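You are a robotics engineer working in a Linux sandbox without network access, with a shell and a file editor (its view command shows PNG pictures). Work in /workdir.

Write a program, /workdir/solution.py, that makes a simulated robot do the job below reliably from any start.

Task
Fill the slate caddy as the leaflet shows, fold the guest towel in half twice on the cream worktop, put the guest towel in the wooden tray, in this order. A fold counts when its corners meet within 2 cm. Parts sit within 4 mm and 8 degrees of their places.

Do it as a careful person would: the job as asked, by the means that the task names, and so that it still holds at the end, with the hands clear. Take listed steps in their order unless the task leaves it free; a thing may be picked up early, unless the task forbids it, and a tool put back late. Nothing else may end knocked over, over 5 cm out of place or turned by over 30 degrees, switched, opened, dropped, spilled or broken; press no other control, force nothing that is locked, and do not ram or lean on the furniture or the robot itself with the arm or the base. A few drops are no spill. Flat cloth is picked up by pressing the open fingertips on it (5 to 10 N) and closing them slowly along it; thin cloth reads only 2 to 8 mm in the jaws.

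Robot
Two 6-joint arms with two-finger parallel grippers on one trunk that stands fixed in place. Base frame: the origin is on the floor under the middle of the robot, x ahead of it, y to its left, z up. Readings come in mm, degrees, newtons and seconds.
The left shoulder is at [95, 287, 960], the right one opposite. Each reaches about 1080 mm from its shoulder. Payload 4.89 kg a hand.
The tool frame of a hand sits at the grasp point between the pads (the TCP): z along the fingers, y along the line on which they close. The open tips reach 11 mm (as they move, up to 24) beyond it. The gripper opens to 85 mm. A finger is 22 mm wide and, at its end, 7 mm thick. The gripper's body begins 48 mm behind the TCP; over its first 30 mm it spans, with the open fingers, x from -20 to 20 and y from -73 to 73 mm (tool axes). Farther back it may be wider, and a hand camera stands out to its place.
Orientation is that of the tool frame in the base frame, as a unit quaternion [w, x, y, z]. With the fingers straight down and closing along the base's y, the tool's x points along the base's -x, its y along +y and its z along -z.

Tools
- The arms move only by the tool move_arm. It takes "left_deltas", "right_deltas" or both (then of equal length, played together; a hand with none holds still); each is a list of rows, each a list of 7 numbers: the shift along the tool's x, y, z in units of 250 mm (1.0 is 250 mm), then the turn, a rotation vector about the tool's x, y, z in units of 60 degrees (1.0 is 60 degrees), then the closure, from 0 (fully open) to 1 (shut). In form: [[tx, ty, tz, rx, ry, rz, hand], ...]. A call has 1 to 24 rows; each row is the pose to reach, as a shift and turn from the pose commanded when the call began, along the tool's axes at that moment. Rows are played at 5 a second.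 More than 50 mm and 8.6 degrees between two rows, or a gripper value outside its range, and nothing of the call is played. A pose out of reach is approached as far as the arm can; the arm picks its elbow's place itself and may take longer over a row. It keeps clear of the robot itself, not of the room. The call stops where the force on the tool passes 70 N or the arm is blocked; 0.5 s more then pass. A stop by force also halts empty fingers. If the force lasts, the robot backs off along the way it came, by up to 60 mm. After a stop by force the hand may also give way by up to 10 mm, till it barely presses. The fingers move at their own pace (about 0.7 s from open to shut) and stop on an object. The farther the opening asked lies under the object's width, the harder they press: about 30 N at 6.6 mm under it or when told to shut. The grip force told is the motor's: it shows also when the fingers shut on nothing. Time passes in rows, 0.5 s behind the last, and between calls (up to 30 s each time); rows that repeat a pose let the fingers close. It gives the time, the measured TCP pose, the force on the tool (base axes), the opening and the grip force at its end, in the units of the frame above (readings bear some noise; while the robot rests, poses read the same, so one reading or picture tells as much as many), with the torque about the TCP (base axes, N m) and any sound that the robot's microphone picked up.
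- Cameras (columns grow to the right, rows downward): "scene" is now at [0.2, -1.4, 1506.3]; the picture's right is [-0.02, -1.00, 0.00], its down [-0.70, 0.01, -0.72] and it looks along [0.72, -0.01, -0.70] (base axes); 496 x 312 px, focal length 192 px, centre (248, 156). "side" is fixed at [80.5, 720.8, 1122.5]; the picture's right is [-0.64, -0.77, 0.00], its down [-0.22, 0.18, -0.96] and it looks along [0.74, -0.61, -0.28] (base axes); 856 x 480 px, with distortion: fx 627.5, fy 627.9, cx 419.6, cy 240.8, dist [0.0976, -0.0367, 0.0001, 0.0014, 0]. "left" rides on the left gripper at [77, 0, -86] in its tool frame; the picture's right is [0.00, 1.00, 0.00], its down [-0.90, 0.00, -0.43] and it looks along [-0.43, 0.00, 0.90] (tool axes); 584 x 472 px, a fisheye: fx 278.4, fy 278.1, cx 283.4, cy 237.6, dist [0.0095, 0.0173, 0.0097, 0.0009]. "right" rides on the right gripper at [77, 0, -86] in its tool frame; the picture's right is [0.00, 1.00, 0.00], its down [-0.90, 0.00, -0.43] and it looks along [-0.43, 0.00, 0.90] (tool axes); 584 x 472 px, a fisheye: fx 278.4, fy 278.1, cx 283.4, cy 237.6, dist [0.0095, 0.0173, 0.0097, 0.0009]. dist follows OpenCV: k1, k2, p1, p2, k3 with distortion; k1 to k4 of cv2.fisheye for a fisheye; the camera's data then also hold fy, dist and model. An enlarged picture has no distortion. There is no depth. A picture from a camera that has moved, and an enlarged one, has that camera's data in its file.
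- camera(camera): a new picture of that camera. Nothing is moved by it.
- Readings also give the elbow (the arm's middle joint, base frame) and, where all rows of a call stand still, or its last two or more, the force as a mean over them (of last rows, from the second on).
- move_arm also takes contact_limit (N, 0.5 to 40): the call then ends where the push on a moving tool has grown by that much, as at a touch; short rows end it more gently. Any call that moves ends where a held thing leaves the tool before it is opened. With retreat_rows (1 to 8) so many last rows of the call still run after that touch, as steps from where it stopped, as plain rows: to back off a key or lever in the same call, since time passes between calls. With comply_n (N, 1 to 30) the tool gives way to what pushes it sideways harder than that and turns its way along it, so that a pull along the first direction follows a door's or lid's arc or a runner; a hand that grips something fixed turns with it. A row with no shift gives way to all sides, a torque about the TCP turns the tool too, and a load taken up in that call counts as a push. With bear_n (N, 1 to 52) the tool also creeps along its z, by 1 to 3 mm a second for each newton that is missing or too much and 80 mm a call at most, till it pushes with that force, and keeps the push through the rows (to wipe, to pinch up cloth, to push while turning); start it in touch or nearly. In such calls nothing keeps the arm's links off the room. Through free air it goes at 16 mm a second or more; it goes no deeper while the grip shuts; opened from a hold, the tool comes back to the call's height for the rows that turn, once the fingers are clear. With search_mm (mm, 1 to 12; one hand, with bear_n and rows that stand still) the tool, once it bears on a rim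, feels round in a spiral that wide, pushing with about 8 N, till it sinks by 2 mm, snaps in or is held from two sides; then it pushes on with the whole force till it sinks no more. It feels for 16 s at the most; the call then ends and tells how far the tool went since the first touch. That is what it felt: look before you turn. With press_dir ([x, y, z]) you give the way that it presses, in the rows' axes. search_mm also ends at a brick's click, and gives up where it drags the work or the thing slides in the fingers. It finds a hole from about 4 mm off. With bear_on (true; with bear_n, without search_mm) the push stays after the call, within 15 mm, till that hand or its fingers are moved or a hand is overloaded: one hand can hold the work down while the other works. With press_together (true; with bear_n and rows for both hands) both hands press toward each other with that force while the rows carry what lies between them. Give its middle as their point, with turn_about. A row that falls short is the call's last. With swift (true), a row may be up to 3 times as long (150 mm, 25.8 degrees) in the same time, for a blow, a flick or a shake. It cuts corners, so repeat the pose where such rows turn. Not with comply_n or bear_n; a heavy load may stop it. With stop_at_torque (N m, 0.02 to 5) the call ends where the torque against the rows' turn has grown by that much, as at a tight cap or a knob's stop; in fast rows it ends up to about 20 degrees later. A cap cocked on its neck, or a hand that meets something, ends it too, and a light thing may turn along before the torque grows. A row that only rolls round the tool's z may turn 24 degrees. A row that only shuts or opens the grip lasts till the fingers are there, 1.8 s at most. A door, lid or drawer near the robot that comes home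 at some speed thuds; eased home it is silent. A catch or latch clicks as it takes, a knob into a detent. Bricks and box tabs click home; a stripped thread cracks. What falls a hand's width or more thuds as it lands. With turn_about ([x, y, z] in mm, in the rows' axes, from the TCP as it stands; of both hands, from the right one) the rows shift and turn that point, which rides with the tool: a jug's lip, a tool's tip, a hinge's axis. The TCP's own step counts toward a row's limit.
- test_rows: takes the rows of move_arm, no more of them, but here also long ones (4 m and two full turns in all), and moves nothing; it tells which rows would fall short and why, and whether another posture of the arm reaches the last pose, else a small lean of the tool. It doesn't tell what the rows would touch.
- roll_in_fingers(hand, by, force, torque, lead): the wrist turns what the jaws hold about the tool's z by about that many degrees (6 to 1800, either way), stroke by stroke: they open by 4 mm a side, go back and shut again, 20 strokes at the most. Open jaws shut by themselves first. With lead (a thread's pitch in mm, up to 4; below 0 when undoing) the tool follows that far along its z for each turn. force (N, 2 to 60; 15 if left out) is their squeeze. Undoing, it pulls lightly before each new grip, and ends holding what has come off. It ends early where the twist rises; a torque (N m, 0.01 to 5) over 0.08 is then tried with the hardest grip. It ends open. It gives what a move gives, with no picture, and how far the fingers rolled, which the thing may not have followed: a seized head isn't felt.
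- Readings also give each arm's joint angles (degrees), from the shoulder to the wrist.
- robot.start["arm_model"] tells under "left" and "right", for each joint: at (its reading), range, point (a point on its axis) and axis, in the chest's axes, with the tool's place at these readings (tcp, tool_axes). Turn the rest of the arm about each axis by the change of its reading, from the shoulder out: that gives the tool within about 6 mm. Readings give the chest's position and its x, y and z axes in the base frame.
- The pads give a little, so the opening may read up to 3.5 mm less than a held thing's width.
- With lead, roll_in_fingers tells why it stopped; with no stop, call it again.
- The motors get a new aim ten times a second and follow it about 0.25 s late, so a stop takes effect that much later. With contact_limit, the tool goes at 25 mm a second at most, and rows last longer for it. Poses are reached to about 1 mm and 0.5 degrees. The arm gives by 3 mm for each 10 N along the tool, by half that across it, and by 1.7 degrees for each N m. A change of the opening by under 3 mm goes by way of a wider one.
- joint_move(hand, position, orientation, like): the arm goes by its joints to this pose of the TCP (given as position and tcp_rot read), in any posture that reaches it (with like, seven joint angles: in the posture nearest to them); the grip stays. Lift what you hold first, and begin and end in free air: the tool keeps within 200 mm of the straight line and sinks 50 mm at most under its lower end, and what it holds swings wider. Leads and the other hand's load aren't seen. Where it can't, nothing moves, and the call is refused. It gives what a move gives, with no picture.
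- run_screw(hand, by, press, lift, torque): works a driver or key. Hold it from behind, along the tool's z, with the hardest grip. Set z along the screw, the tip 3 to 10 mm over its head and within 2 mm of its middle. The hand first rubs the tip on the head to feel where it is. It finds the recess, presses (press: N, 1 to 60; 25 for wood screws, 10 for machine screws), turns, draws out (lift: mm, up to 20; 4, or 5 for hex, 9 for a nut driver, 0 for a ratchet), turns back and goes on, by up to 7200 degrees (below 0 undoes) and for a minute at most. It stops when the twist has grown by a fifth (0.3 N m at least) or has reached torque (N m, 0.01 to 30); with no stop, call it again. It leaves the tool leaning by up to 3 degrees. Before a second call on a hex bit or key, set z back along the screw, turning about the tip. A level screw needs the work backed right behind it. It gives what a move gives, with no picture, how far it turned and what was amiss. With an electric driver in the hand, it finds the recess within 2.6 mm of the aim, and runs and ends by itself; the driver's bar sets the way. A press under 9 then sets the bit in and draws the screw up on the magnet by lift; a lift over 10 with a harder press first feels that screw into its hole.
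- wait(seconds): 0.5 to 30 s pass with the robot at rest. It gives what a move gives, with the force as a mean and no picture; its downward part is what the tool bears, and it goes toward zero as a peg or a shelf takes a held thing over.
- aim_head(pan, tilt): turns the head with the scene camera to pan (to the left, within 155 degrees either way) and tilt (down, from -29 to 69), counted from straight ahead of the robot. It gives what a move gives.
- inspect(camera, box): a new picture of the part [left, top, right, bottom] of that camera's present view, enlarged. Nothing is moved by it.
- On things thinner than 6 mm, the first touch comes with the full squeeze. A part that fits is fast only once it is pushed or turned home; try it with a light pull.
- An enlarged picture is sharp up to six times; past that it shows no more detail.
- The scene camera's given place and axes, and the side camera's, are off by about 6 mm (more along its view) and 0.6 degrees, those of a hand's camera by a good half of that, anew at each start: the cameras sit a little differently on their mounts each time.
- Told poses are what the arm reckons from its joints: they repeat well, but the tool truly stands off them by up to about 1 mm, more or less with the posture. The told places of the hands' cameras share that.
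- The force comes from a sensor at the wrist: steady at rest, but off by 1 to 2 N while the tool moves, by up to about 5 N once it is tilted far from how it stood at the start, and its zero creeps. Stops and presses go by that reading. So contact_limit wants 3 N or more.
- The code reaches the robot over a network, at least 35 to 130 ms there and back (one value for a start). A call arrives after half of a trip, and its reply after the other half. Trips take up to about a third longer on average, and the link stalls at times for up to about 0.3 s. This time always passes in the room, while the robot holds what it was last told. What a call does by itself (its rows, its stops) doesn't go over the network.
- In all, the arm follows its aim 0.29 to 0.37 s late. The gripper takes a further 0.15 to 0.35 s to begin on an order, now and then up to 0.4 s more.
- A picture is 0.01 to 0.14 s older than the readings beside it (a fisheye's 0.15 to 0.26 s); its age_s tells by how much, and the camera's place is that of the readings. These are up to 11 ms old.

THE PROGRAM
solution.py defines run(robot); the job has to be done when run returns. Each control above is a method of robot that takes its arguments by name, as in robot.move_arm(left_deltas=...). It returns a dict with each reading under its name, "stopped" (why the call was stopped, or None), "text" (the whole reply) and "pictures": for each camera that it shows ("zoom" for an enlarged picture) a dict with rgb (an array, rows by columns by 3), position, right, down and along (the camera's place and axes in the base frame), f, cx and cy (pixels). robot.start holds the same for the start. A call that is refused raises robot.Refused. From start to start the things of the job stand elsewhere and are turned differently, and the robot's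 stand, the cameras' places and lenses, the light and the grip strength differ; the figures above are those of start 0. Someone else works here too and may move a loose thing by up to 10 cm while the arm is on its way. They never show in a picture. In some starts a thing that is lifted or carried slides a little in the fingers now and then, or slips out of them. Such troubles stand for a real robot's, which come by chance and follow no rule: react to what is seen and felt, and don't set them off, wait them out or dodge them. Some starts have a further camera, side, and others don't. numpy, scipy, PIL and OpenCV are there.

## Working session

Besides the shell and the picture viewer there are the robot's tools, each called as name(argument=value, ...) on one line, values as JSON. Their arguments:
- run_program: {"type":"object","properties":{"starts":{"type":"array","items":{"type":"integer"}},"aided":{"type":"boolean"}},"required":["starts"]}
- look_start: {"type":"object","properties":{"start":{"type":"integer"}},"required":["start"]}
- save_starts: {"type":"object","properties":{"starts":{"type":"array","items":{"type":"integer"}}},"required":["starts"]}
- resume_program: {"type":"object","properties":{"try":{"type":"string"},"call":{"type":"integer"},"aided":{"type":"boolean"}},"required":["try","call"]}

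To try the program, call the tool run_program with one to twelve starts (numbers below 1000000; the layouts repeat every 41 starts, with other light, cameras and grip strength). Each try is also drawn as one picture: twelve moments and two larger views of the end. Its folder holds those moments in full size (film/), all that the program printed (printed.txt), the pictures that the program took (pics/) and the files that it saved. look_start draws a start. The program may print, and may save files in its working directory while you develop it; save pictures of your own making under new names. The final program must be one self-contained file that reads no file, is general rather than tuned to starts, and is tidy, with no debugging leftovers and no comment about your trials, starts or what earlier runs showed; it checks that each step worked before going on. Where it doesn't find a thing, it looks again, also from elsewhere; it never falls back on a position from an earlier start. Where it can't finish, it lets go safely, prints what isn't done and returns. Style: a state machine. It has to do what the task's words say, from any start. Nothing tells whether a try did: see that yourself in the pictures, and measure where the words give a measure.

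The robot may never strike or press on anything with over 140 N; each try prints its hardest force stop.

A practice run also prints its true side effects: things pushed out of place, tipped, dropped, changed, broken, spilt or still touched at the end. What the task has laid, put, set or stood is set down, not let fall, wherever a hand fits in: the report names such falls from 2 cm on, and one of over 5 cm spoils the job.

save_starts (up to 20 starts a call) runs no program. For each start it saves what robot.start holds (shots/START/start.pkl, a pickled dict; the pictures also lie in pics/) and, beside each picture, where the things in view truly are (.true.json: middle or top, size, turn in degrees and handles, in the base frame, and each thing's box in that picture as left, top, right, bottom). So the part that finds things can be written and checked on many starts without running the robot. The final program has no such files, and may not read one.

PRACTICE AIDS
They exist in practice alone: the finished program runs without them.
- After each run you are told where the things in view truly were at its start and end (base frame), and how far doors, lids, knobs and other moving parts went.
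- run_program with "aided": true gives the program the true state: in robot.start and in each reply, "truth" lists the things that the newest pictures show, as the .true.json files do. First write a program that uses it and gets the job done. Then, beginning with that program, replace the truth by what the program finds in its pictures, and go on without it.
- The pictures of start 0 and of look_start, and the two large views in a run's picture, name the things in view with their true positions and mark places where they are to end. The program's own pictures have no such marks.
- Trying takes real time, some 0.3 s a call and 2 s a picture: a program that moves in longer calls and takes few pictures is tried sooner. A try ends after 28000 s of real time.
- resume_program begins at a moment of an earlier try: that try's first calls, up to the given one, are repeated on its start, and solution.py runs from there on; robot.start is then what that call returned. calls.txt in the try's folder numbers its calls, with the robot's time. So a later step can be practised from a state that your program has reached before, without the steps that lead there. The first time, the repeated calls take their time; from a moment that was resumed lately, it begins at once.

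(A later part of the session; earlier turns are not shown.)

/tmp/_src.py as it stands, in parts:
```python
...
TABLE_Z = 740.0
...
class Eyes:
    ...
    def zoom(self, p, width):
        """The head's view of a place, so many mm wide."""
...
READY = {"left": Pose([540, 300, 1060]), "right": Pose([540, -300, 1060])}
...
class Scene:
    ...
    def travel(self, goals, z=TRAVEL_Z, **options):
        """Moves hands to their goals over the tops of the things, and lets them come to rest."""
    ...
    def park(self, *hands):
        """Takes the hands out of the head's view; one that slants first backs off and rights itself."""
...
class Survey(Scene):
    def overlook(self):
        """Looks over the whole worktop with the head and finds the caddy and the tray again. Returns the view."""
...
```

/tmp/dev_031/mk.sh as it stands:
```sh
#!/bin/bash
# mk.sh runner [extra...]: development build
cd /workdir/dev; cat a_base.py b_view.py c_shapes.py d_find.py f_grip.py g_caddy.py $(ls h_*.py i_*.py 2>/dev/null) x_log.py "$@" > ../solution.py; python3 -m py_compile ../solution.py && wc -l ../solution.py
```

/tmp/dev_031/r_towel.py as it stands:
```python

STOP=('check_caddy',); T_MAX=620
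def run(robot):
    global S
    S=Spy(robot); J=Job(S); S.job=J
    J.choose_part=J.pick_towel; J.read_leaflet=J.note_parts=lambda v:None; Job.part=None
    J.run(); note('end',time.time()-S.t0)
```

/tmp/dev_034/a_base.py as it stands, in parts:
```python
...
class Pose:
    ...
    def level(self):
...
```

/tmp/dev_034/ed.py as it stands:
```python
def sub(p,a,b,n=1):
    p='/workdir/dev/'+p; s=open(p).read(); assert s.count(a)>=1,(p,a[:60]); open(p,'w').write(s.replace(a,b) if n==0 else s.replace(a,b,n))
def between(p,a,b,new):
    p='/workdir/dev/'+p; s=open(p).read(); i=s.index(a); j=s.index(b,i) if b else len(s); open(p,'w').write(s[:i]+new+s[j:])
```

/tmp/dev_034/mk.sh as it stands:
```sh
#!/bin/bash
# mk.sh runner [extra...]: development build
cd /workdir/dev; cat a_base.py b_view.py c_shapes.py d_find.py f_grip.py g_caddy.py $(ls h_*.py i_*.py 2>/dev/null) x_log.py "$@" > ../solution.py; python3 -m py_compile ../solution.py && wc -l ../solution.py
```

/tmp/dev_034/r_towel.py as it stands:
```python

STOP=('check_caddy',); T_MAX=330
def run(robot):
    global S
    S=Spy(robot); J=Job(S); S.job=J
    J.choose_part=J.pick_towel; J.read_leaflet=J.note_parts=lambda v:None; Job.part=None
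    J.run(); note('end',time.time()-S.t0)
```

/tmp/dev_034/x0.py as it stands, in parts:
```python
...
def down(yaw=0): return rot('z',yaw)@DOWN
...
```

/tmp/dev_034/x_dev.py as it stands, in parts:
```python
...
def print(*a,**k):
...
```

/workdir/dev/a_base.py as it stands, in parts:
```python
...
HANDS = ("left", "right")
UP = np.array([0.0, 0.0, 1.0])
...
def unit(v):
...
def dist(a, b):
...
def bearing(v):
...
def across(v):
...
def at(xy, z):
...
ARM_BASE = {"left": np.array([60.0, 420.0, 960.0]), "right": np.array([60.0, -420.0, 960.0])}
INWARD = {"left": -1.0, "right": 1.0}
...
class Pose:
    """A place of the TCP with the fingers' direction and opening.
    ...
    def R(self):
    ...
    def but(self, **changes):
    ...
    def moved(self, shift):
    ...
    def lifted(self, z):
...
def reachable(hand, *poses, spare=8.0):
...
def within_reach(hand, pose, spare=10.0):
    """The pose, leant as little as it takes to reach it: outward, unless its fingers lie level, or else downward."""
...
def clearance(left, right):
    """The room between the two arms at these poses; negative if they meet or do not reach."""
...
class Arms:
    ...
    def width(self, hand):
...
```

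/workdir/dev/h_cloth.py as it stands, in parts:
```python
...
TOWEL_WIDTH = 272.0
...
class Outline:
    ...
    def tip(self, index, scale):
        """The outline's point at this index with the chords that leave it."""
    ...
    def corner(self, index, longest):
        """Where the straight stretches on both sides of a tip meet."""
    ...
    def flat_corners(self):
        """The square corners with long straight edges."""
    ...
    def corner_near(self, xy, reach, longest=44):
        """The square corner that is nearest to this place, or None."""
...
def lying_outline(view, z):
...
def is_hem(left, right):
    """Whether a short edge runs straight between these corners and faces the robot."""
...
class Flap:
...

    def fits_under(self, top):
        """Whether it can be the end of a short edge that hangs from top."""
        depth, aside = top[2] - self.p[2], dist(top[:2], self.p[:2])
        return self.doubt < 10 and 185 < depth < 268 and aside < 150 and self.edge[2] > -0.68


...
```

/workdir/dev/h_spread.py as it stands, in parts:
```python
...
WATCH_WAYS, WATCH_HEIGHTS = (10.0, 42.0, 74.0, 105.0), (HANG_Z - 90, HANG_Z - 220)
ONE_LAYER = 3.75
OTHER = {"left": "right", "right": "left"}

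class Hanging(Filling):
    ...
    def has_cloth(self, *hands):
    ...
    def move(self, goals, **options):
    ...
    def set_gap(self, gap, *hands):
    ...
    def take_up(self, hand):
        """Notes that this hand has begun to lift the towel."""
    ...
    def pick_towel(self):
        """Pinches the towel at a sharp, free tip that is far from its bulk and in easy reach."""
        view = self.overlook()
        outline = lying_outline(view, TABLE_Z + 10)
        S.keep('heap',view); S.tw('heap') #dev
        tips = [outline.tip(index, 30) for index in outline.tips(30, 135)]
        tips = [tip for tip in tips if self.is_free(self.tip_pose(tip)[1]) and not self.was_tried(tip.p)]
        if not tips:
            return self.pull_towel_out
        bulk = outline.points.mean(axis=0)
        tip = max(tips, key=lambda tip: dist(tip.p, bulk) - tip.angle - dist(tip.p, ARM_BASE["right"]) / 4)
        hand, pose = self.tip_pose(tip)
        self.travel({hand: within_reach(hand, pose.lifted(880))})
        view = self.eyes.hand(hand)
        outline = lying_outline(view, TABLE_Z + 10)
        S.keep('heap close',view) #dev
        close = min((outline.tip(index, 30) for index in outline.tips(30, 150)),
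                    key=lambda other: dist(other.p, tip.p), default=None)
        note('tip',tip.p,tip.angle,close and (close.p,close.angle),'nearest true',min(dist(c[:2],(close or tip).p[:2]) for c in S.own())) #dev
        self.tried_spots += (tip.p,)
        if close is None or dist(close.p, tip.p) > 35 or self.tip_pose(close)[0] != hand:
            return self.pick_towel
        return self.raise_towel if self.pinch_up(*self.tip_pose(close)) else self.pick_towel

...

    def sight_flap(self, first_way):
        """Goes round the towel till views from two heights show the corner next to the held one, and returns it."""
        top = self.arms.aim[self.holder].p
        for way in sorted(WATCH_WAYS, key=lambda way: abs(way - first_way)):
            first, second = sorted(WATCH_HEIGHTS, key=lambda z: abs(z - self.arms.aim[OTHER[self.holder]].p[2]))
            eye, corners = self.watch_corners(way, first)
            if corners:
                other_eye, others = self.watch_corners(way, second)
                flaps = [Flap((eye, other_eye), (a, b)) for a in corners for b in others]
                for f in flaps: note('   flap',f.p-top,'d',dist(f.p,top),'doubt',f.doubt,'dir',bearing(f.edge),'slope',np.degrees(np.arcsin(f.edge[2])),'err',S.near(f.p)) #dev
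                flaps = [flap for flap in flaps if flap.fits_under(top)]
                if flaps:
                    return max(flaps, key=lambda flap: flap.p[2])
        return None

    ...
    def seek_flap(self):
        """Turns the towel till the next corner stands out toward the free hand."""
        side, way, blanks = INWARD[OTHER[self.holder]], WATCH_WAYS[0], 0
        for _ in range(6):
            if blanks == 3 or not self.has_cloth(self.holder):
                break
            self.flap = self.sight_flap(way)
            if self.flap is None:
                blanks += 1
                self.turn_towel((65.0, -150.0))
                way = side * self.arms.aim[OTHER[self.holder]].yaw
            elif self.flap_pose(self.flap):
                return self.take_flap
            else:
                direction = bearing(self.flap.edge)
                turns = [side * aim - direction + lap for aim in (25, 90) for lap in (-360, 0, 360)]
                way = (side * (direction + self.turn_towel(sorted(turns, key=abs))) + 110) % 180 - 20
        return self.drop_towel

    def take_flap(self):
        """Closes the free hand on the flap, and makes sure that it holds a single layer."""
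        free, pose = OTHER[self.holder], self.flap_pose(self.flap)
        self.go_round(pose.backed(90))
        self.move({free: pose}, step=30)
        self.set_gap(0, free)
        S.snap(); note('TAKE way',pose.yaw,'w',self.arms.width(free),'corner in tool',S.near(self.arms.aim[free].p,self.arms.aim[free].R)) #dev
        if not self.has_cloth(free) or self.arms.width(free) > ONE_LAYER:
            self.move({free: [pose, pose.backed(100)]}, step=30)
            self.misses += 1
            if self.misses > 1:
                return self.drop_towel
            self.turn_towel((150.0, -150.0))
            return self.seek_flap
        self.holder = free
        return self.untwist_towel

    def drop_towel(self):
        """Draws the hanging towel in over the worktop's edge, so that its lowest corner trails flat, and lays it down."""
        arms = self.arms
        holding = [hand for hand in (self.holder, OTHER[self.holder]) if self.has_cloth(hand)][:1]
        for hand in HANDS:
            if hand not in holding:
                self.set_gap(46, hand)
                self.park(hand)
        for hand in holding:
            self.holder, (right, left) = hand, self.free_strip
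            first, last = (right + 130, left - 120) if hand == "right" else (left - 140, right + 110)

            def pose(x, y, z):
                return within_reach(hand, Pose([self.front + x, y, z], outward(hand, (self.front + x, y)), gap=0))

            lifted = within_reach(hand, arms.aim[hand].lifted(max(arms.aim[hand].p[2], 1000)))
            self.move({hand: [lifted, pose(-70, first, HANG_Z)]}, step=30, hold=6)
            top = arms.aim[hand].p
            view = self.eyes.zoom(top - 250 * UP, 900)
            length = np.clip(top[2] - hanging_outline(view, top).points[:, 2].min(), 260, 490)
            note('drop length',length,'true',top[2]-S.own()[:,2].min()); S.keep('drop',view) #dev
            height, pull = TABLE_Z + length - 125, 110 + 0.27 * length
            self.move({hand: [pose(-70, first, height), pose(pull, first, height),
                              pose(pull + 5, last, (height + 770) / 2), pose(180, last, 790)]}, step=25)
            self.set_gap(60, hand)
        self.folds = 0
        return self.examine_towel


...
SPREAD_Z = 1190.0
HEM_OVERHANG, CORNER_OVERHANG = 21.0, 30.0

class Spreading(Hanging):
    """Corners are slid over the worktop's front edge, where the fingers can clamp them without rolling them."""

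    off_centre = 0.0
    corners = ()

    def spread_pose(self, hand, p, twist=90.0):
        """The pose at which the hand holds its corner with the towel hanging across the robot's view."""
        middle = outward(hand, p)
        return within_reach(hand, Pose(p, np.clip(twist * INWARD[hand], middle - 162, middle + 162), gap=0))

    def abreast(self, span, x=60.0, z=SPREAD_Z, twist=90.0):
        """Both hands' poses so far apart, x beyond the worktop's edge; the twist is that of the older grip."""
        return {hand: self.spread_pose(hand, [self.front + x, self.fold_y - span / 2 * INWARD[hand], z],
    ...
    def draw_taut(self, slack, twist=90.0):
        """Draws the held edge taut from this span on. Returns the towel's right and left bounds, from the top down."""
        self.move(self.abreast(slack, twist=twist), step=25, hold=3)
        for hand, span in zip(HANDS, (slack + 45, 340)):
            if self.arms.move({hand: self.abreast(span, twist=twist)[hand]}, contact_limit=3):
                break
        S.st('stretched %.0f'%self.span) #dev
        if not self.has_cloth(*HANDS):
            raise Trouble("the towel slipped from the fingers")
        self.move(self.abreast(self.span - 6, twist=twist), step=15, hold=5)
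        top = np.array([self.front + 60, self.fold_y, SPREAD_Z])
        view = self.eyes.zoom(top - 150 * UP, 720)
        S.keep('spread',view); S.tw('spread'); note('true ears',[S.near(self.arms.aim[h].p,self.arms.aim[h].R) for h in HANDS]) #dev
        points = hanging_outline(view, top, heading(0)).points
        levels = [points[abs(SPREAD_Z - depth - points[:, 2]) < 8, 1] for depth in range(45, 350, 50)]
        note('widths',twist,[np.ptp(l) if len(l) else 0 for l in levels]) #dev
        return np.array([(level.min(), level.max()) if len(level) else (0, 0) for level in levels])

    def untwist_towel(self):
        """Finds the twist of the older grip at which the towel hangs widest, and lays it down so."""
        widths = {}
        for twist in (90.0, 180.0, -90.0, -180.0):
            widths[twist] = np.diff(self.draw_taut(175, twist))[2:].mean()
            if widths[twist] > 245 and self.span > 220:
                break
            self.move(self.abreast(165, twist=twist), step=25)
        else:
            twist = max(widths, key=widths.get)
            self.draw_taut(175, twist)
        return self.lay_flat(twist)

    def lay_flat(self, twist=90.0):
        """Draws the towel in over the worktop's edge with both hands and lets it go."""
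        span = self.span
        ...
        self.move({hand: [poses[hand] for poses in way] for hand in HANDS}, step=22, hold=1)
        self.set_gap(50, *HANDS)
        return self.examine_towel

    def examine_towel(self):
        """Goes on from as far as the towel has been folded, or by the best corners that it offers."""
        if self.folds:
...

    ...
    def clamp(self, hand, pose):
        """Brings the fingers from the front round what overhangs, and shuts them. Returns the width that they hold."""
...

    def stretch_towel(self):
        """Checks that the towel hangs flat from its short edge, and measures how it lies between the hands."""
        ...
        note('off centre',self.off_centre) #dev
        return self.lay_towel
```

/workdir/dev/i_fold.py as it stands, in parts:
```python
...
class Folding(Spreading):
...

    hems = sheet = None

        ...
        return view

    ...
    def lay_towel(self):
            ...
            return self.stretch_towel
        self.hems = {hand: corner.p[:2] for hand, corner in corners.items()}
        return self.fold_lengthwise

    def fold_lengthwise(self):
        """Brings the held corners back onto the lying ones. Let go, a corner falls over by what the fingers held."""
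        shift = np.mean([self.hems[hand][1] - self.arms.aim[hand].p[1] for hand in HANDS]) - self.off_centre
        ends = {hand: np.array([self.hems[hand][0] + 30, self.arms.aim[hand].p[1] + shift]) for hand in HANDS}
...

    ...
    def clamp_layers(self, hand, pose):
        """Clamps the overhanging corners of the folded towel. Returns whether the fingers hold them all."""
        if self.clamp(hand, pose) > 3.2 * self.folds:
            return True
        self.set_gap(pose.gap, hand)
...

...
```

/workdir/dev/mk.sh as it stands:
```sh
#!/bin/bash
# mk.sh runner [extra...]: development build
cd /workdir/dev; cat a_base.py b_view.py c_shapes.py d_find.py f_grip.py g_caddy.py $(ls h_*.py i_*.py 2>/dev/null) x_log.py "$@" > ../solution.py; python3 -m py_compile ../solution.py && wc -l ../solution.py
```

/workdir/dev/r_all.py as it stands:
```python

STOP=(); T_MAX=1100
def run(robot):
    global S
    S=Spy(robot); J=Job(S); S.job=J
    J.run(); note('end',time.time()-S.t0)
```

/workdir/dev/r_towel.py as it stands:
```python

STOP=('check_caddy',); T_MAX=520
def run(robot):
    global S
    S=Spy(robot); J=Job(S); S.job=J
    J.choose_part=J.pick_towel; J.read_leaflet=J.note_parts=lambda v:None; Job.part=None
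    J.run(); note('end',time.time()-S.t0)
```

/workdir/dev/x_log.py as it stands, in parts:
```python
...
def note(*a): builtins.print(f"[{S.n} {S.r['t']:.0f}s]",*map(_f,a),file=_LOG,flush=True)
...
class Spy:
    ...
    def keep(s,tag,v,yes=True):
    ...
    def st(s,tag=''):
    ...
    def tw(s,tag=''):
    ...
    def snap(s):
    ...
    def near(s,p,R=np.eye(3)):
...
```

```bash
cd /workdir; grep -E "look yaw|  flap|STATE (seek|drop)" runs/038_start18/log.txt | cut -c1-160 | head -50; dev/py dev/tags.py '03[78]_start*' drop 3 480; cat dev/hang.py
```

```text
[145 264s] STATE seek_flap
[148 271s]   look yaw 90/10 holds c0@3 B r61 az98 dz-251
[150 274s]   look yaw 90/42 holds c0@3 B r61 az98 dz-251 x(e105 d314 a106 s-46)
[152 275s]   look yaw 90/42 holds c0@3 B r61 az99 dz-251 x(e105 d314 a105 s-44)
[154 276s]   look yaw 90/42 holds c0@3 B r61 az99 dz-251 x(e86 d307 a116 s-35)
[156 278s]   look yaw 90/42 holds c0@3 B r60 az99 dz-251
[158 280s]   look yaw 90/74 holds c0@3 B r61 az98 dz-251 x(e40 d289 a103 s-47)
[160 281s]   look yaw 90/74 holds c0@3 B r61 az98 dz-251 x(e40 d289 a103 s-45)
[162 283s]   look yaw 90/74 holds c0@3 B r60 az98 dz-251
[164 286s]   look yaw 90/105 holds c0@3 B r60 az98 dz-251
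[167 291s]   look yaw 155/105 holds c0@3 B r62 az157 dz-251
[169 294s]   look yaw 155/74 holds c0@3 B r62 az158 dz-252
[171 297s]   look yaw 155/42 holds c0@3 B r63 az159 dz-251
[173 299s]   look yaw 155/10 holds c0@3 B r62 az158 dz-251 x(e50 d285 a85 s-10)
[175 300s]   look yaw 155/10 holds c0@3 B r62 az158 dz-251
[178 307s]   look yaw 5/10 holds c0@2 B r63 az12 dz-251
[180 310s]   look yaw 5/42 holds c0@2 B r63 az13 dz-251
[182 313s]   look yaw 5/74 holds c0@2 B r63 az13 dz-251
[184 315s]   look yaw 5/105 holds c0@2 B r63 az13 dz-251 x(e132 d324 a93 s-51)
[186 316s]   look yaw 5/105 holds c0@2 B r63 az12 dz-251
[187 321s] STATE drop_towel
[239 424s] STATE seek_flap
[242 431s]   look yaw -87/10 holds c1@29 B r31 az19 dz-262
[244 434s]   look yaw -87/42 holds c1@29 B r29 az17 dz-262 x(e94 d294 a120 s-47)
[246 435s]   look yaw -87/42 holds c1@29 B r28 az18 dz-262 x(e93 d293 a119 s-47)
[248 437s]   look yaw -87/42 holds c1@29 B r25 az17 dz-262
[250 439s]   look yaw -87/74 holds c1@29 B r25 az17 dz-262
[252 442s]   look yaw -87/105 holds c1@29 B r25 az18 dz-262
[255 448s]   look yaw -22/105 holds c1@26 B r39 az108 dz-265
[257 450s]   look yaw -22/74 holds c1@26 B r41 az111 dz-265
[259 453s]   look yaw -22/42 holds c1@26 B r40 az112 dz-265
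[261 455s]   look yaw -22/10 holds c1@26 B r39 az109 dz-265
[264 461s]   look yaw 43/10 holds c1@25 B r46 az-168 dz-264
[266 464s]   look yaw 43/42 holds c1@25 B r46 az-166 dz-264 x(e83 d277 a96 s-17)
[268 465s]   look yaw 43/42 holds c1@25 B r47 az-168 dz-264 x(e81 d276 a99 s-20)
[270 467s]   look yaw 43/42 holds c1@24 B r47 az-167 dz-264
[272 469s]   look yaw 43/74 holds c1@25 B r47 az-168 dz-264 x(e118 d298 a90 s-44)
[274 470s]   look yaw 43/74 holds c1@25 B r47 az-167 dz-264 x(e119 d299 a106 s-46)
[276 472s]   look yaw 43/74 holds c1@25 B r47 az-167 dz-264 x(e114 d292 a90 s-17)
[278 473s]   look yaw 43/74 holds c1@25 B r47 az-167 dz-264 x(e114 d293 a89 s-16)
[278 473s]    flap [75.3 8.28 -300.7] d 310.1 doubt 2.58 dir -91.7 slope -34.4 err c0[-24 22 -98]
[280 476s]   look yaw 43/105 holds c1@24 B r47 az-168 dz-264 x(e128 d314 a115 s-45)
[282 477s]   look yaw 43/105 holds c1@24 B r46 az-166 dz-264 x(e128 d314 a117 s-49)
[284 479s]   look yaw 43/105 holds c1@24 B r47 az-167 dz-264
[285 483s] STATE drop_towel
6
# hang.py run_start:first:last[:step] ...: strips of hanging views (only the first picture at each place)
from vv import *
rows=[]; N=10
for spec in sys.argv[1:]:
    r,a,b,*st=spec.split(':'); fs=sorted(glob.glob(f'/workdir/runs/{r}/v*.pkl')); row=[]; D=[]
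    for x in map(loadv,fs):
        if x[2]['tag']=='hang' and not(D and dist(D[-1][0].origin,x[0].origin)<5): D.append(x)
    for v,T,d in D[int(a):int(b):int(st[0]) if st else 1][:N]:
        h=max(HANDS,key=lambda h:d['aim'][h]['p'][2]); top=d['aim'][h]['p']; f=unit((top-v.origin)[:2])
        g=np.mgrid[10:-430:-1.8,170:-170:-1.8]; P=top+g[0][...,None]*UP+g[1][...,None]*at(across(f),0)
        im=v.sample(v.project(P),v.rgb); im=np.clip(im*(190/np.percentile(im,90)),0,255).astype(np.uint8)
        def px(c):
            ray=np.array(c)-v.origin; q=v.origin+ray*((top-v.origin)[:2]@f)/(ray[:2]@f)-top
            return (int((170-q[:2]@across(f))/1.8),int((10-q[2])/1.8))
        for i,c in enumerate(d['truth']['guest towel']['own_corners']):
            cv2.circle(im,px(c),4,[(255,0,0),(0,255,0),(255,255,0),(255,0,255)][i],1,cv2.LINE_AA)
        for c in side_corners(hanging_outline(v,top),top): cv2.drawMarker(im,px(c.p),(255,255,255),cv2.MARKER_TILTED_CROSS,7)
        row.append(im)
    rows.append(np.hstack(row+[row[0]*0]*(N-len(row))))
cv2.imwrite('/workdir/out/m.png',np.vstack(rows)[...,::-1])
```

View /workdir/out/m.png

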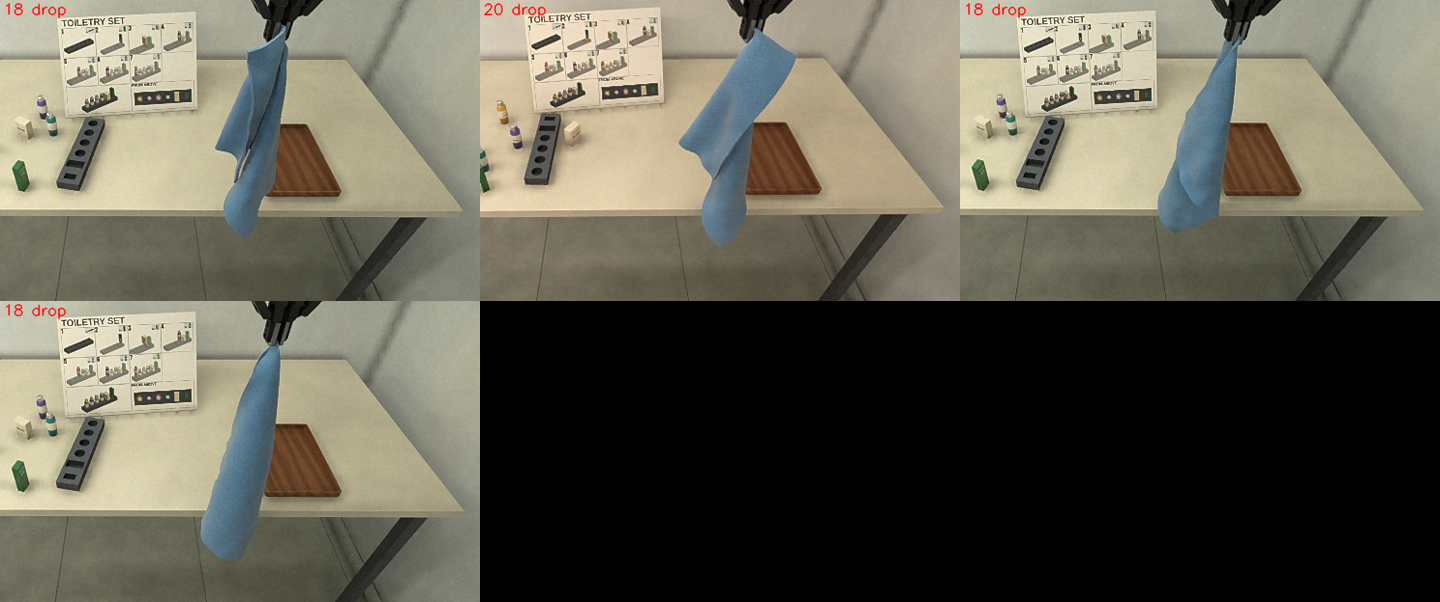

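```bash
cd /workdir; dev/py dev/hang.py 038_start18:0:10 038_start18:10:20 038_start18:20:30
```

```text
(no output)
```

View /workdir/out/m.png

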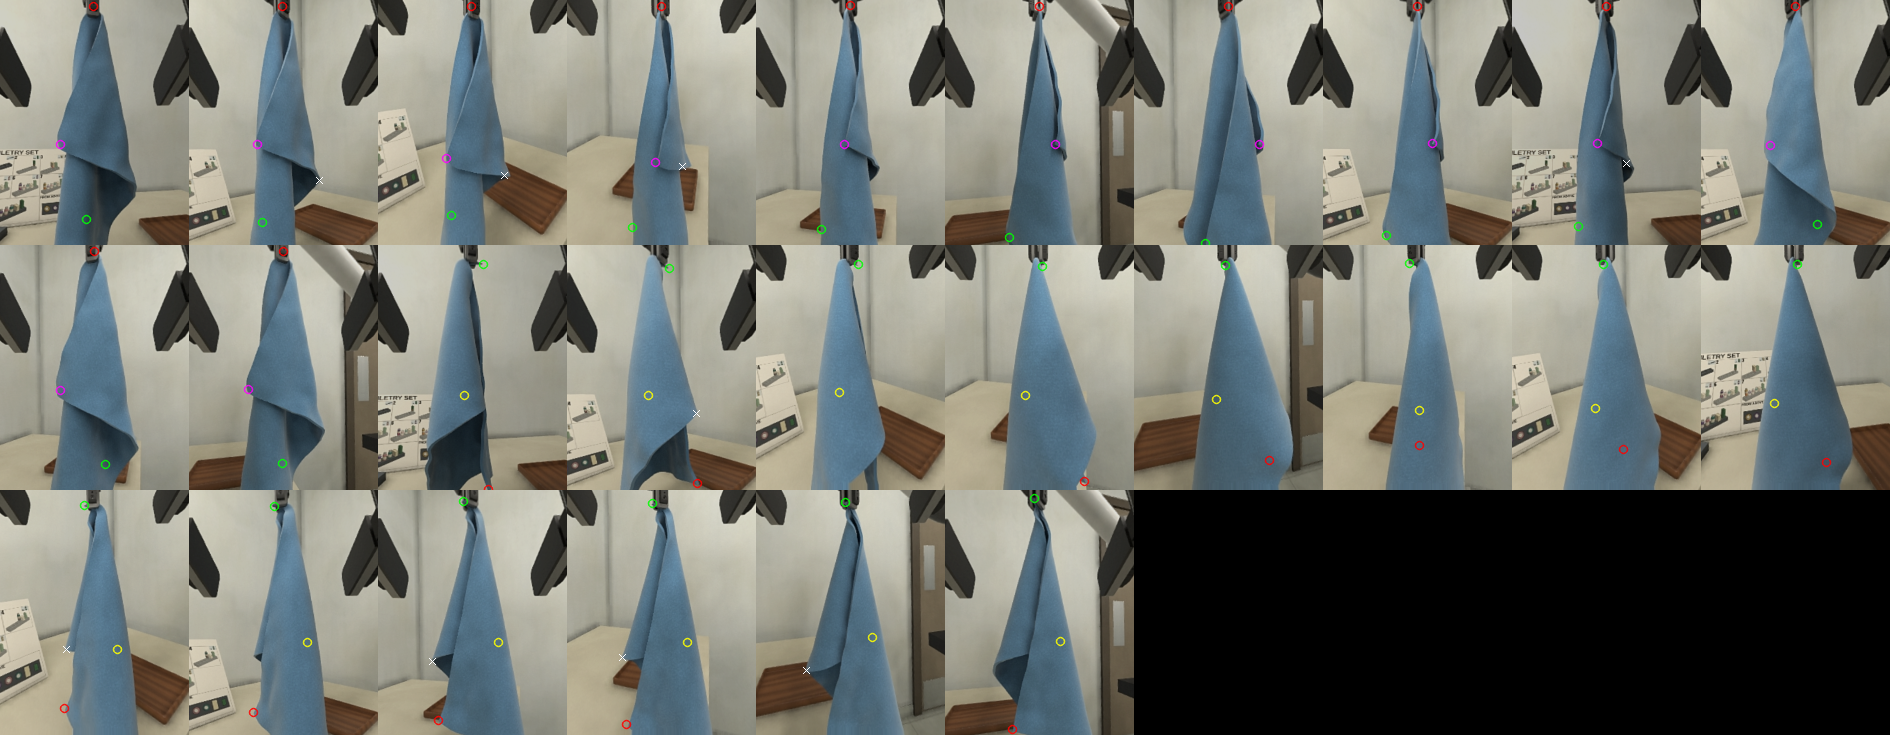

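```bash
cd /workdir/dev; cp -r /workdir/dev /tmp/dev_038; python3 - <<'E'
from ed import *
s=open('h_spread.py').read()
i=s.index('    def examine_towel(self):'); j=s.index('    def stretch_towel(self):')
new='''    def see_front(self, y):
        """The outline of the towel near the worktop's front edge."""
        view = self.eyes.zoom(np.array([self.front + 90, y, TABLE_Z]), 620)
        S.keep('lying',view); S.tw('lying') #dev
        return lying_outline(view, TABLE_Z + 3)

    def examine_towel(self):
        """Goes on from as far as the towel has been folded or laid out."""
        if self.folds:
            return self.check_fold
        corners = self.see_front(lying_outline(self.overlook(), TABLE_Z).flat[:, 1].mean()).flat_corners()
        note('flat corners',[(c.p[:2],c.angle,bearing(c.inward),S.near(c.p)) for c in corners]) #dev
        for pair in permutations(corners, 2):
            if is_hem(*pair) and self.misses < 3:
                self.hem = {hand: corner.p[:2] for hand, corner in zip(HANDS, pair)}
                return self.slide_hem
        return self.pick_towel

    def slide(self, middle, away, goal, inset):
        """Presses open fingers on the cloth so far in from an edge's middle, and slides that to the goal, square."""
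        spot = middle + inset * away
        hand = min(HANDS, key=lambda hand: dist(spot, ARM_BASE[hand][:2]))
        pose = within_reach(hand, Pose(at(spot, 795), bearing(away)))
        self.travel({hand: pose})
        self.arms.move({hand: pose.lifted(TABLE_Z + 5)}, contact_limit=5)
        now, shift = self.arms.aim[hand], goal + (inset, 0) - spot
        self.move({hand: now.moved(at(shift + 4 * unit(shift), 0)).but(yaw=0)}, step=12, rows=3, hold=1, bear_n=6,
                  press_dir=(now.R.T @ -UP).tolist())
        S.st('slid') #dev
        self.move({hand: self.arms.aim[hand].moved(UP * 40)}, step=20)

    def overhang(self, seen):
        """How far a corner is beyond the worktop's edge; as it droops, it seems farther out than it is."""
        beyond = self.front - seen[0]
        return min(beyond, 0.8 * beyond)

    def slide_hem(self):
        """Slides the short edge over the worktop's edge, and checks that both corners overhang enough."""
        left, right = (np.array([self.front - self.overhang(p), p[1]]) for p in self.hem.values())
        self.slide((left + right) / 2, across(unit(right - left)), np.array([self.front - HEM_OVERHANG, self.fold_y]), 80)
        self.misses += 1
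        self.park()
        outline = self.see_front(self.fold_y)
        corners = [outline.corner_near((self.front - 25, self.fold_y - TOWEL_WIDTH / 2 * INWARD[hand]), 40) for hand in HANDS]
        note('hem',[c and (c.p[:2],c.angle,self.overhang(c.p),S.near(c.p)) for c in corners]) #dev
        if None in corners or abs(dist(*(corner.p for corner in corners)) - TOWEL_WIDTH) > 14 or self.misses > 3:
            return self.examine_towel
        self.hem = {hand: corner.p[:2] for hand, corner in zip(HANDS, corners)}
        return self.clamp_hem if all(17 < self.overhang(p) < 30 for p in self.hem.values()) else self.slide_hem

    def reach_in(self, poses):
        """Brings open fingers from the front round what overhangs the worktop's edge."""
        before = {hand: within_reach(hand, pose.moved([-40, 0, 0])) for hand, pose in poses.items()}
        self.move({hand: [within_reach(hand, pose.lifted(880)), pose] for hand, pose in before.items()})
        if self.arms.move(poses, contact_limit=8):
            note('clamp touched',[self.arms.aim[h].p-p.p for h,p in poses.items()]) #dev
            self.move({hand: self.arms.aim[hand].moved([-3, 0, 0]) for hand in poses})

    def clamp_hem(self):
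        """The lower fingers lift the drooping corners and stay there while the upper ones come down on them."""
        aim = self.arms.aim
        self.travel({hand: READY[hand].but(gap=56) for hand in HANDS})
        self.reach_in({hand: Pose([self.front - max(3, self.overhang(p) - 18), p[1] + 14 * INWARD[hand], TABLE_Z + 12],
                                  90 * INWARD[hand], (55, 0), 56) for hand, p in self.hem.items()})
        self.move({hand: [aim[hand].moved(UP * 24), aim[hand].moved([-20, 0, 4]).but(gap=0)] for hand in HANDS},
                  rows=4, hold=4)
        S.snap(); S.st('clamp'); note('clamped',[S.near(aim[h].p,aim[h].R) for h in HANDS]) #dev
        if not self.has_cloth(*HANDS):
            return self.put_towel_down
        self.take_up("left")
        way = (((0, 0, 30), 52), ((50, 0, 120), 25), ((110, 0, 240), 0))
        self.move({hand: [within_reach(hand, aim[hand].moved(shift).but(lean=(lean, 0))) for shift, lean in way]
                   for hand in HANDS}, step=25)
        return self.stretch_towel

'''
s=s[:i]+new+s[j:]
s=s.replace("HEM_OVERHANG, CORNER_OVERHANG = 21.0, 30.0","HEM_OVERHANG = 22.0").replace("    off_centre = 0.0\n    corners = ()\n","    hem, off_centre = None, 0.0\n")
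open('h_spread.py','w').write(s)
sub('h_spread.py','''        self.set_gap(50, *HANDS)
        return self.examine_towel''','''        self.set_gap(50, *HANDS)
        self.misses = 0
        return self.examine_towel''')
sub('h_spread.py',"ONE_LAYER = 3.75\n","TWO_LAYERS = 7.0\n")
sub('h_spread.py',"self.arms.width(free) > ONE_LAYER:","self.arms.width(free) > TWO_LAYERS:")
sub('h_spread.py',"and makes sure that it holds a single layer.","and makes sure that it holds no more than that.")
sub('h_spread.py',"def sight_flap(self, first_way):","def sight_flap(self, first_way, deepest):")
sub('h_spread.py',"flap.fits_under(top)]","flap.fits_under(top, deepest)]")
sub('h_spread.py',"self.sight_flap(way)","self.sight_flap(way, 320 if blanks else 268)")
sub('h_cloth.py','''    def fits_under(self, top):
        """Whether it can be the end of a short edge that hangs from top."""''','''    def fits_under(self, top, deepest):
        """Whether it hangs far enough under top for the hands to draw the cloth taut, and no deeper than this."""''')
sub('h_cloth.py',"185 < depth < 268","185 < depth < deepest")
sub('h_spread.py',"(slack + 45, 340)","(slack + 45, 370)")
sub('i_fold.py',"    hems = sheet = None","    sheet = None")
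s=open('i_fold.py').read().replace('self.hems','self.hem'); open('i_fold.py','w').write(s)
sub('i_fold.py','''        if self.clamp(hand, pose) > 3.2 * self.folds:
            return True''','''        self.reach_in({hand: pose})
        self.set_gap(0, hand)
        S.snap(); S.st('clamp'); note('clamped',S.near(self.arms.aim[hand].p,self.arms.aim[hand].R)) #dev
        if self.arms.width(hand) > 3.2 * self.folds:
            return True''')
sub('h_spread.py','''        tip = max(tips, key=lambda tip: dist(tip.p, bulk) - tip.angle - dist(tip.p, ARM_BASE["right"]) / 4)''',
'''        tip = max(tips, key=lambda tip: dist(tip.p, bulk) - max(tip.angle, 85) - dist(tip.p, ARM_BASE["right"]) / 4)''')
sub('h_spread.py','''        self.folds = 0
        return self.examine_towel''','''        self.folds = self.misses = 0
        return self.examine_towel''')
E
./mk.sh r_towel.py; python3 - <<'E'
import sys; sys.path.insert(0,'/workdir/dev')
exec(open('/workdir/dev/a_base.py').read())
for front in (595,645):
  for fy in (-160,-110,-60,-10,40):
    out=[]
    for dx,z,lean in ((-43,880,55),(-43,752,55),(-3,752,55),(-3,776,55),(-23,756,55),(-23,786,52),(27,876,25),(87,996,0)):
        P={h:Pose([front+dx,fy-122*INWARD[h],z],90*INWARD[h],(lean,0),56) for h in HANDS}
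        Q={h:within_reach(h,P[h]) for h in HANDS}
        out.append(''.join(h[0] if not reachable(h,P[h]) else '.' for h in HANDS)+f"{Q['right'].lean.round().astype(int).tolist()}{clearance(Q['left'],Q['right']):.0f}")
    print(front,fy,*out)
E
```

```text
2508 ../solution.py
595 -160 ..[55, 0]148 ..[55, 0]148 ..[55, 0]148 ..[55, 0]148 ..[55, 0]148 ..[52, 0]148 ..[25, 0]148 ..[0, 0]148
595 -110 ..[55, 0]148 ..[55, 0]148 ..[55, 0]148 ..[55, 0]148 ..[55, 0]148 ..[52, 0]148 ..[25, 0]148 ..[0, 0]148
595 -60 ..[55, 0]148 ..[55, 0]148 ..[55, 0]148 ..[55, 0]148 ..[55, 0]148 ..[52, 0]148 ..[25, 0]148 ..[0, 0]148
595 -10 ..[55, 0]148 ..[55, 0]148 ..[55, 0]148 ..[55, 0]148 ..[55, 0]148 ..[52, 0]148 ..[25, 0]148 ..[0, 0]148
595 40 ..[55, 0]148 ..[55, 0]148 ..[55, 0]148 ..[55, 0]148 ..[55, 0]148 ..[52, 0]148 ..[25, 0]148 ..[0, 0]148
645 -160 ..[55, 0]148 ..[55, 0]148 ..[55, 0]148 ..[55, 0]148 ..[55, 0]148 ..[52, 0]148 ..[25, 0]148 ..[0, 0]148
645 -110 ..[55, 0]148 ..[55, 0]148 ..[55, 0]148 ..[55, 0]148 ..[55, 0]148 ..[52, 0]148 ..[25, 0]148 ..[0, 0]148
645 -60 ..[55, 0]148 ..[55, 0]148 ..[55, 0]148 ..[55, 0]148 ..[55, 0]148 ..[52, 0]148 ..[25, 0]148 ..[0, 0]148
645 -10 ..[55, 0]148 ..[55, 0]148 ..[55, 0]148 ..[55, 0]148 ..[55, 0]148 ..[52, 0]148 ..[25, 0]148 ..[0, 0]148
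645 40 ..[55, 0]148 ..[55, 0]148 ..[55, 0]148 ..[55, 0]148 ..[55, 0]148 ..[52, 0]148 ..[25, 0]148 ..[0, 0]148
```

```bash
cd /workdir/dev; sed "s/^STOP=.*/STOP=('slide_towel','fold_across','pick_towel','pull_towel_out'); T_MAX=300/" r_towel.py > /tmp/r_tmp.py; ./mk.sh /tmp/r_tmp.py
```

```text
2508 ../solution.py
```

resume_program(try="037_start18", call=55, aided=true)

```text
start 18: the program ran to its end; ended at 167 s after 38 calls; force stops 0; side effects: none; picture: runs/039_start18/film.png
truly, at the start (base frame, mm): slate caddy middle [791.0, 136.0, 753.0], turned 79.0 degrees; mini shampoo middle [795.0, 412.0, 780.0], turned -44.0 degrees; mini conditioner middle [961.0, 276.0, 780.0], turned 162.0 degrees; mini lotion middle [668.0, 376.0, 780.0], turned -26.0 degrees; mini shower gel middle [879.0, 234.0, 780.0], turned 123.0 degrees; guest soap middle [872.0, 316.0, 770.0], turned -121.0 degrees; dental kit middle [667.0, 279.0, 782.0], turned -18.0 degrees; guest towel middle [728.0, -157.0, 762.0], its own corners [[787.0, -92.0, 743.0], [674.0, -168.0, 743.0], [632.0, -246.0, 750.0], [816.0, -139.0, 743.0]], 26% lying open; cream worktop top [955.0, -100.0, 740.0], turned -90.0 degrees; towel tray top [770.0, -435.0, 746.0], turned -90.0 degrees
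truly, at the end (base frame, mm): slate caddy middle [791.0, 136.0, 753.0], turned 79.0 degrees; mini shampoo middle [795.0, 412.0, 780.0], turned -44.0 degrees; mini conditioner middle [961.0, 276.0, 780.0], turned 162.0 degrees; mini lotion middle [668.0, 376.0, 780.0], turned -26.0 degrees; mini shower gel middle [879.0, 234.0, 780.0], turned 123.0 degrees; guest soap middle [872.0, 316.0, 770.0], turned -121.0 degrees; dental kit middle [667.0, 279.0, 782.0], turned -18.0 degrees; guest towel middle [727.0, -164.0, 746.0], its own corners [[626.0, -25.0, 749.0], [626.0, -28.0, 743.0], [628.0, -304.0, 743.0], [628.0, -298.0, 749.0]], 50% lying open; cream worktop top [955.0, -100.0, 740.0], turned -90.0 degrees; towel tray top [770.0, -435.0, 746.0], turned -90.0 degrees
```

```bash
cd /workdir; grep -vE "look yaw|  flap|part |cal |coarse|track caddy" runs/039_start18/log.txt | cut -c1-220 | head -60; python3 dev/folds.py 039
```

```text
[56 94s] RESUME /workdir/runs/037_start18/snap_0055.pkl 1.00 examine_towel
[57 94s] STATE examine_towel
[63 102s]     towel lying [[610 -50 743] [932 -43 755] [875 -311 772] [646 -321 743]] open 0.73 top 780.0
[63 102s] flat corners [[[608.2 -50.3] 88.3 -38.2 c0[2 0 0]] [[644.9 -323.1] 95.5 51.6 c3[1 2 0]]]
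[63 102s] STATE slide_hem
[66 112s] slid l [299, 741, 1060] F[0.0, 0.2, -0.1] w49.7 r [650, -158, 753] F[1.8, 0.8, 6.0] w85.5
[69 118s]     towel lying [[574 -21 734] [893 -55 755] [800 -312 770] [579 -296 733]] open 0.71 top 780.0
[69 118s] hem [[[564.6 -20.2] 87.7 23.4 c0[9 -1 -9]] [[569.2 -295.5] 102.8 19.7 c3[10 -1 -10]]]
[69 118s] STATE clamp_hem
[74 132s] clamp l [568, -34, 759] F[3.1, 3.4, 4.7] w3.6 r [572, -281, 758] F[3.8, 1.0, 5.7] w3.1
[74 132s] clamped [c0[10 1 0] c3[13 -1 1]]
[75 136s] STATE stretch_towel
[78 142s] stretched 259 l [653, -29, 1190] F[-0.5, -2.3, -0.2] w2.9 r [654, -286, 1190] F[-0.5, 3.0, -1.0] w2.9
[80 144s]     towel spread [[653 -25 1190] [646 -29 771] [660 -305 771] [654 -299 1189]] open 0.06 top 1190.0
[80 144s] true ears [c0[8 0 0] c3[13 0 1]]
[80 144s] widths 90.0 [279.1 275.5 275.8 274.0 273.3 273.0 276.0]
[80 144s] off centre -7.45
[80 144s] STATE lay_towel
[83 152s]     towel laid [[859 -25 985] [630 -28 743] [630 -303 743] [858 -299 984]] open 0.58 top 985.0
[83 152s] hems [[[629.1 -27.7 742.0] 92.3] [[629.1 -305.7 742.0] 86.4]]
[83 152s] STATE fold_lengthwise
[85 156s]     towel held down [[660 -25 784] [626 -28 743] [628 -304 743] [660 -299 783]] open 0.50 top 784.0
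[87 160s] STATE check_fold
[93 166s]     towel sheet [[626 -25 749] [626 -28 743] [628 -304 743] [628 -298 749]] open 0.50 top 754.0
[93 166s] sheet [[623.8 -25.6] [626.7 -305.3]] [[825.2 -25.6] [824.6 -305.5]] w [279.7 279.9] l [201.4 197.9] skew 0.60 rough 0.79
[93 166s] STATE slide_towel
[93 166s] end 162.6
039_start18 F1 (0,3) (0,6)
```

```bash
cd /workdir; python3 dev/folds.py 034; python3 dev/folds.py 033; python3 dev/folds.py 031
```

```text
034_start14 F1 (-1,-2) (1,1) | F1 (-2,-2) (1,1) | F2 (-3,-3)(4,3)(-6,-10) z26 max16 | T (0,-1)(5,3)(-6,-13) z20 max19
034_start15 
034_start18 F1 (6,-2) (12,5)
034_start19 
034_start2 F1 (3,-2) (1,2) | F1 (2,-2) (-0,2) | F2 (1,-2)(2,6)(-4,-2) z27 max10 | T (5,-1)(10,11)(4,1) z19 max15
034_start20 
034_start21 F1 (4,-0) (1,6) | F1 (3,-0) (-1,6) | F2 (2,-1)(-1,-4)(-8,-7) z29 max12 | T (7,1)(3,-1)(-3,-8) z21 max13
034_start24 
034_start26 F1 (4,-2) (-2,-1) | F1 (2,-2) (-4,-2) | F2 (2,-2)(1,3)(-1,-8) z29 max11 | T (6,-1)(7,5)(2,-8) z20 max14
034_start27 F1 (13,-0) (3,5) | F1 (13,-1) (-0,4) | F2 (13,0)(16,3)(5,-6) z27 max16
034_start28 F1 (3,-1) (-1,3) | F1 (2,-1) (-1,3) | F2 (1,-2)(-2,-3)(-6,-9) z28 max11 | T (7,2)(7,5)(5,-1) z28 max9
034_start7 F1 (6,-2) (10,1) | F1 (6,-2) (10,1) | F2 (6,-1)(-7,-9)(7,1) z14 max17 | T (11,-1)(-7,-15)(10,-1) z13 max23
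033_start1 
033_start22 F1 (-2,2) (-3,3) | F1 (-3,2) (-6,4) | F2 (-3,2)(3,6)(-1,-5) z28 max12 | T (0,4)(5,7)(-1,-7) z20 max15
031_start0 
031_start1 
031_start11 
   ears [[9.16 -2.75] [9.81 -6.54]] | F1 (-4,-1) (-11,4) | F1 (-6,-2) (-13,3) | F2 (-6,-1)(-12,-3)(-4,-7) z29 max12 | T (0,0)(-12,-10)(-4,-17) z22 max17 | 
   ears [[9.26 -10.2] [13.7 -6.54]] | F1 (-15,-1) (-12,0) | F1 (-15,0) (-12,-1) | F2 (-15,1)(-16,-6)(-6,-7) z17 max17 | T (-11,0)(-12,-3)(-4,-4) z24 max12
031_start12 
   ears [[15.4 -4.57] [10.9 -8.55]] | F1 (-5,-1) (-3,1) | F1 (-6,-1) (-5,1) | F2 (-5,0)(-6,-2)(-7,-8) z28 max11 | T (0,2)(-8,-6)(-8,-17) z22 max21
031_start16 
031_start17 
031_start22 
   ears [[9.05 -4.45] [11.8 -5.77]] | F1 (-11,-0) (-17,6) | F1 (-11,-1) (-17,5)
031_start3 
031_start4 
   ears [[9.03 -2.95] [8.15 -0.65]] | F1 (-2,-3) (-3,3) | F1 (-3,-2) (-4,2) | F2 (-3,-2)(-6,-5)(-5,-7) z27 max9 | T (1,3)(1,4)(6,8) z28 max10
031_start40 
   ears [[7.05 -5.03] [11.5 5.11]] | F1 (-3,-2) (-1,-0) | F1 (-6,-2) (-2,1) | F2 (-5,-1)(-7,-3)(-7,-7) z27 max10 | T (0,1)(-6,-3)(-3,-9) z21 max10
031_start5 
   ears [[14.8 -5.38] [11.5 -3.10]] | F1 (-10,-2) (-9,-2) | F1 (-10,-2) (-10,-2) | F2 (-11,0)(-12,-14)(-8,-17) z27 max19 | T (-6,-1)(-2,-12)(2,-13) z21 max14
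031_start9 
   ears [[4.03 -2.08] [18.1 -5.27]] | F1 (-7,3) (-17,7) | F1 (-8,2) (16,-6) | F2 (-8,3)(-13,-2)(0,-6) z31 max14 | T (-1,11)(-10,1)(0,-5) z19 max16
```

```bash
cd /workdir/dev; python3 - <<'E'
from ed import *
sub('h_spread.py',"    hem, off_centre = None, 0.0\n","    hem = None\n")
between('h_spread.py','    def stretch_towel(self):','        return self.lay_towel','''    def stretch_towel(self):
        """Checks that the towel hangs flat from its short edge."""
        widths = self.draw_taut(220)
        if self.span < 225 or np.abs(widths - TOWEL_WIDTH).max() > 16:
            return self.lay_flat
''')
sub('h_spread.py',"Returns the towel's right and left bounds, from the top down.","Returns the towel's widths, from the top down.")
sub('h_spread.py',"return np.array([(level.min(), level.max()) if len(level) else (0, 0) for level in levels])","return np.array([np.ptp(level) if len(level) else 0.0 for level in levels])")
sub('h_spread.py','''np.diff(self.draw_taut(175, twist))[2:].mean()
            if widths[twist] > 245 and self.span > 220:''','''self.draw_taut(175, twist)[2:].mean()
            if widths[twist] > 248:''')
sub('i_fold.py'," for hand in HANDS]) - self.off_centre"," for hand in HANDS]) + 2")
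E
tail -12 h_spread.py; ./mk.sh r_all.py
```

```text
        self.take_up("left")
        way = (((0, 0, 30), 52), ((50, 0, 120), 25), ((110, 0, 240), 0))
        self.move({hand: [within_reach(hand, aim[hand].moved(shift).but(lean=(lean, 0))) for shift, lean in way]
                   for hand in HANDS}, step=25)
        return self.stretch_towel

    def stretch_towel(self):
        """Checks that the towel hangs flat from its short edge."""
        widths = self.draw_taut(220)
        if self.span < 225 or np.abs(widths - TOWEL_WIDTH).max() > 16:
            return self.lay_flat
        return self.lay_towel
2505 ../solution.py
```

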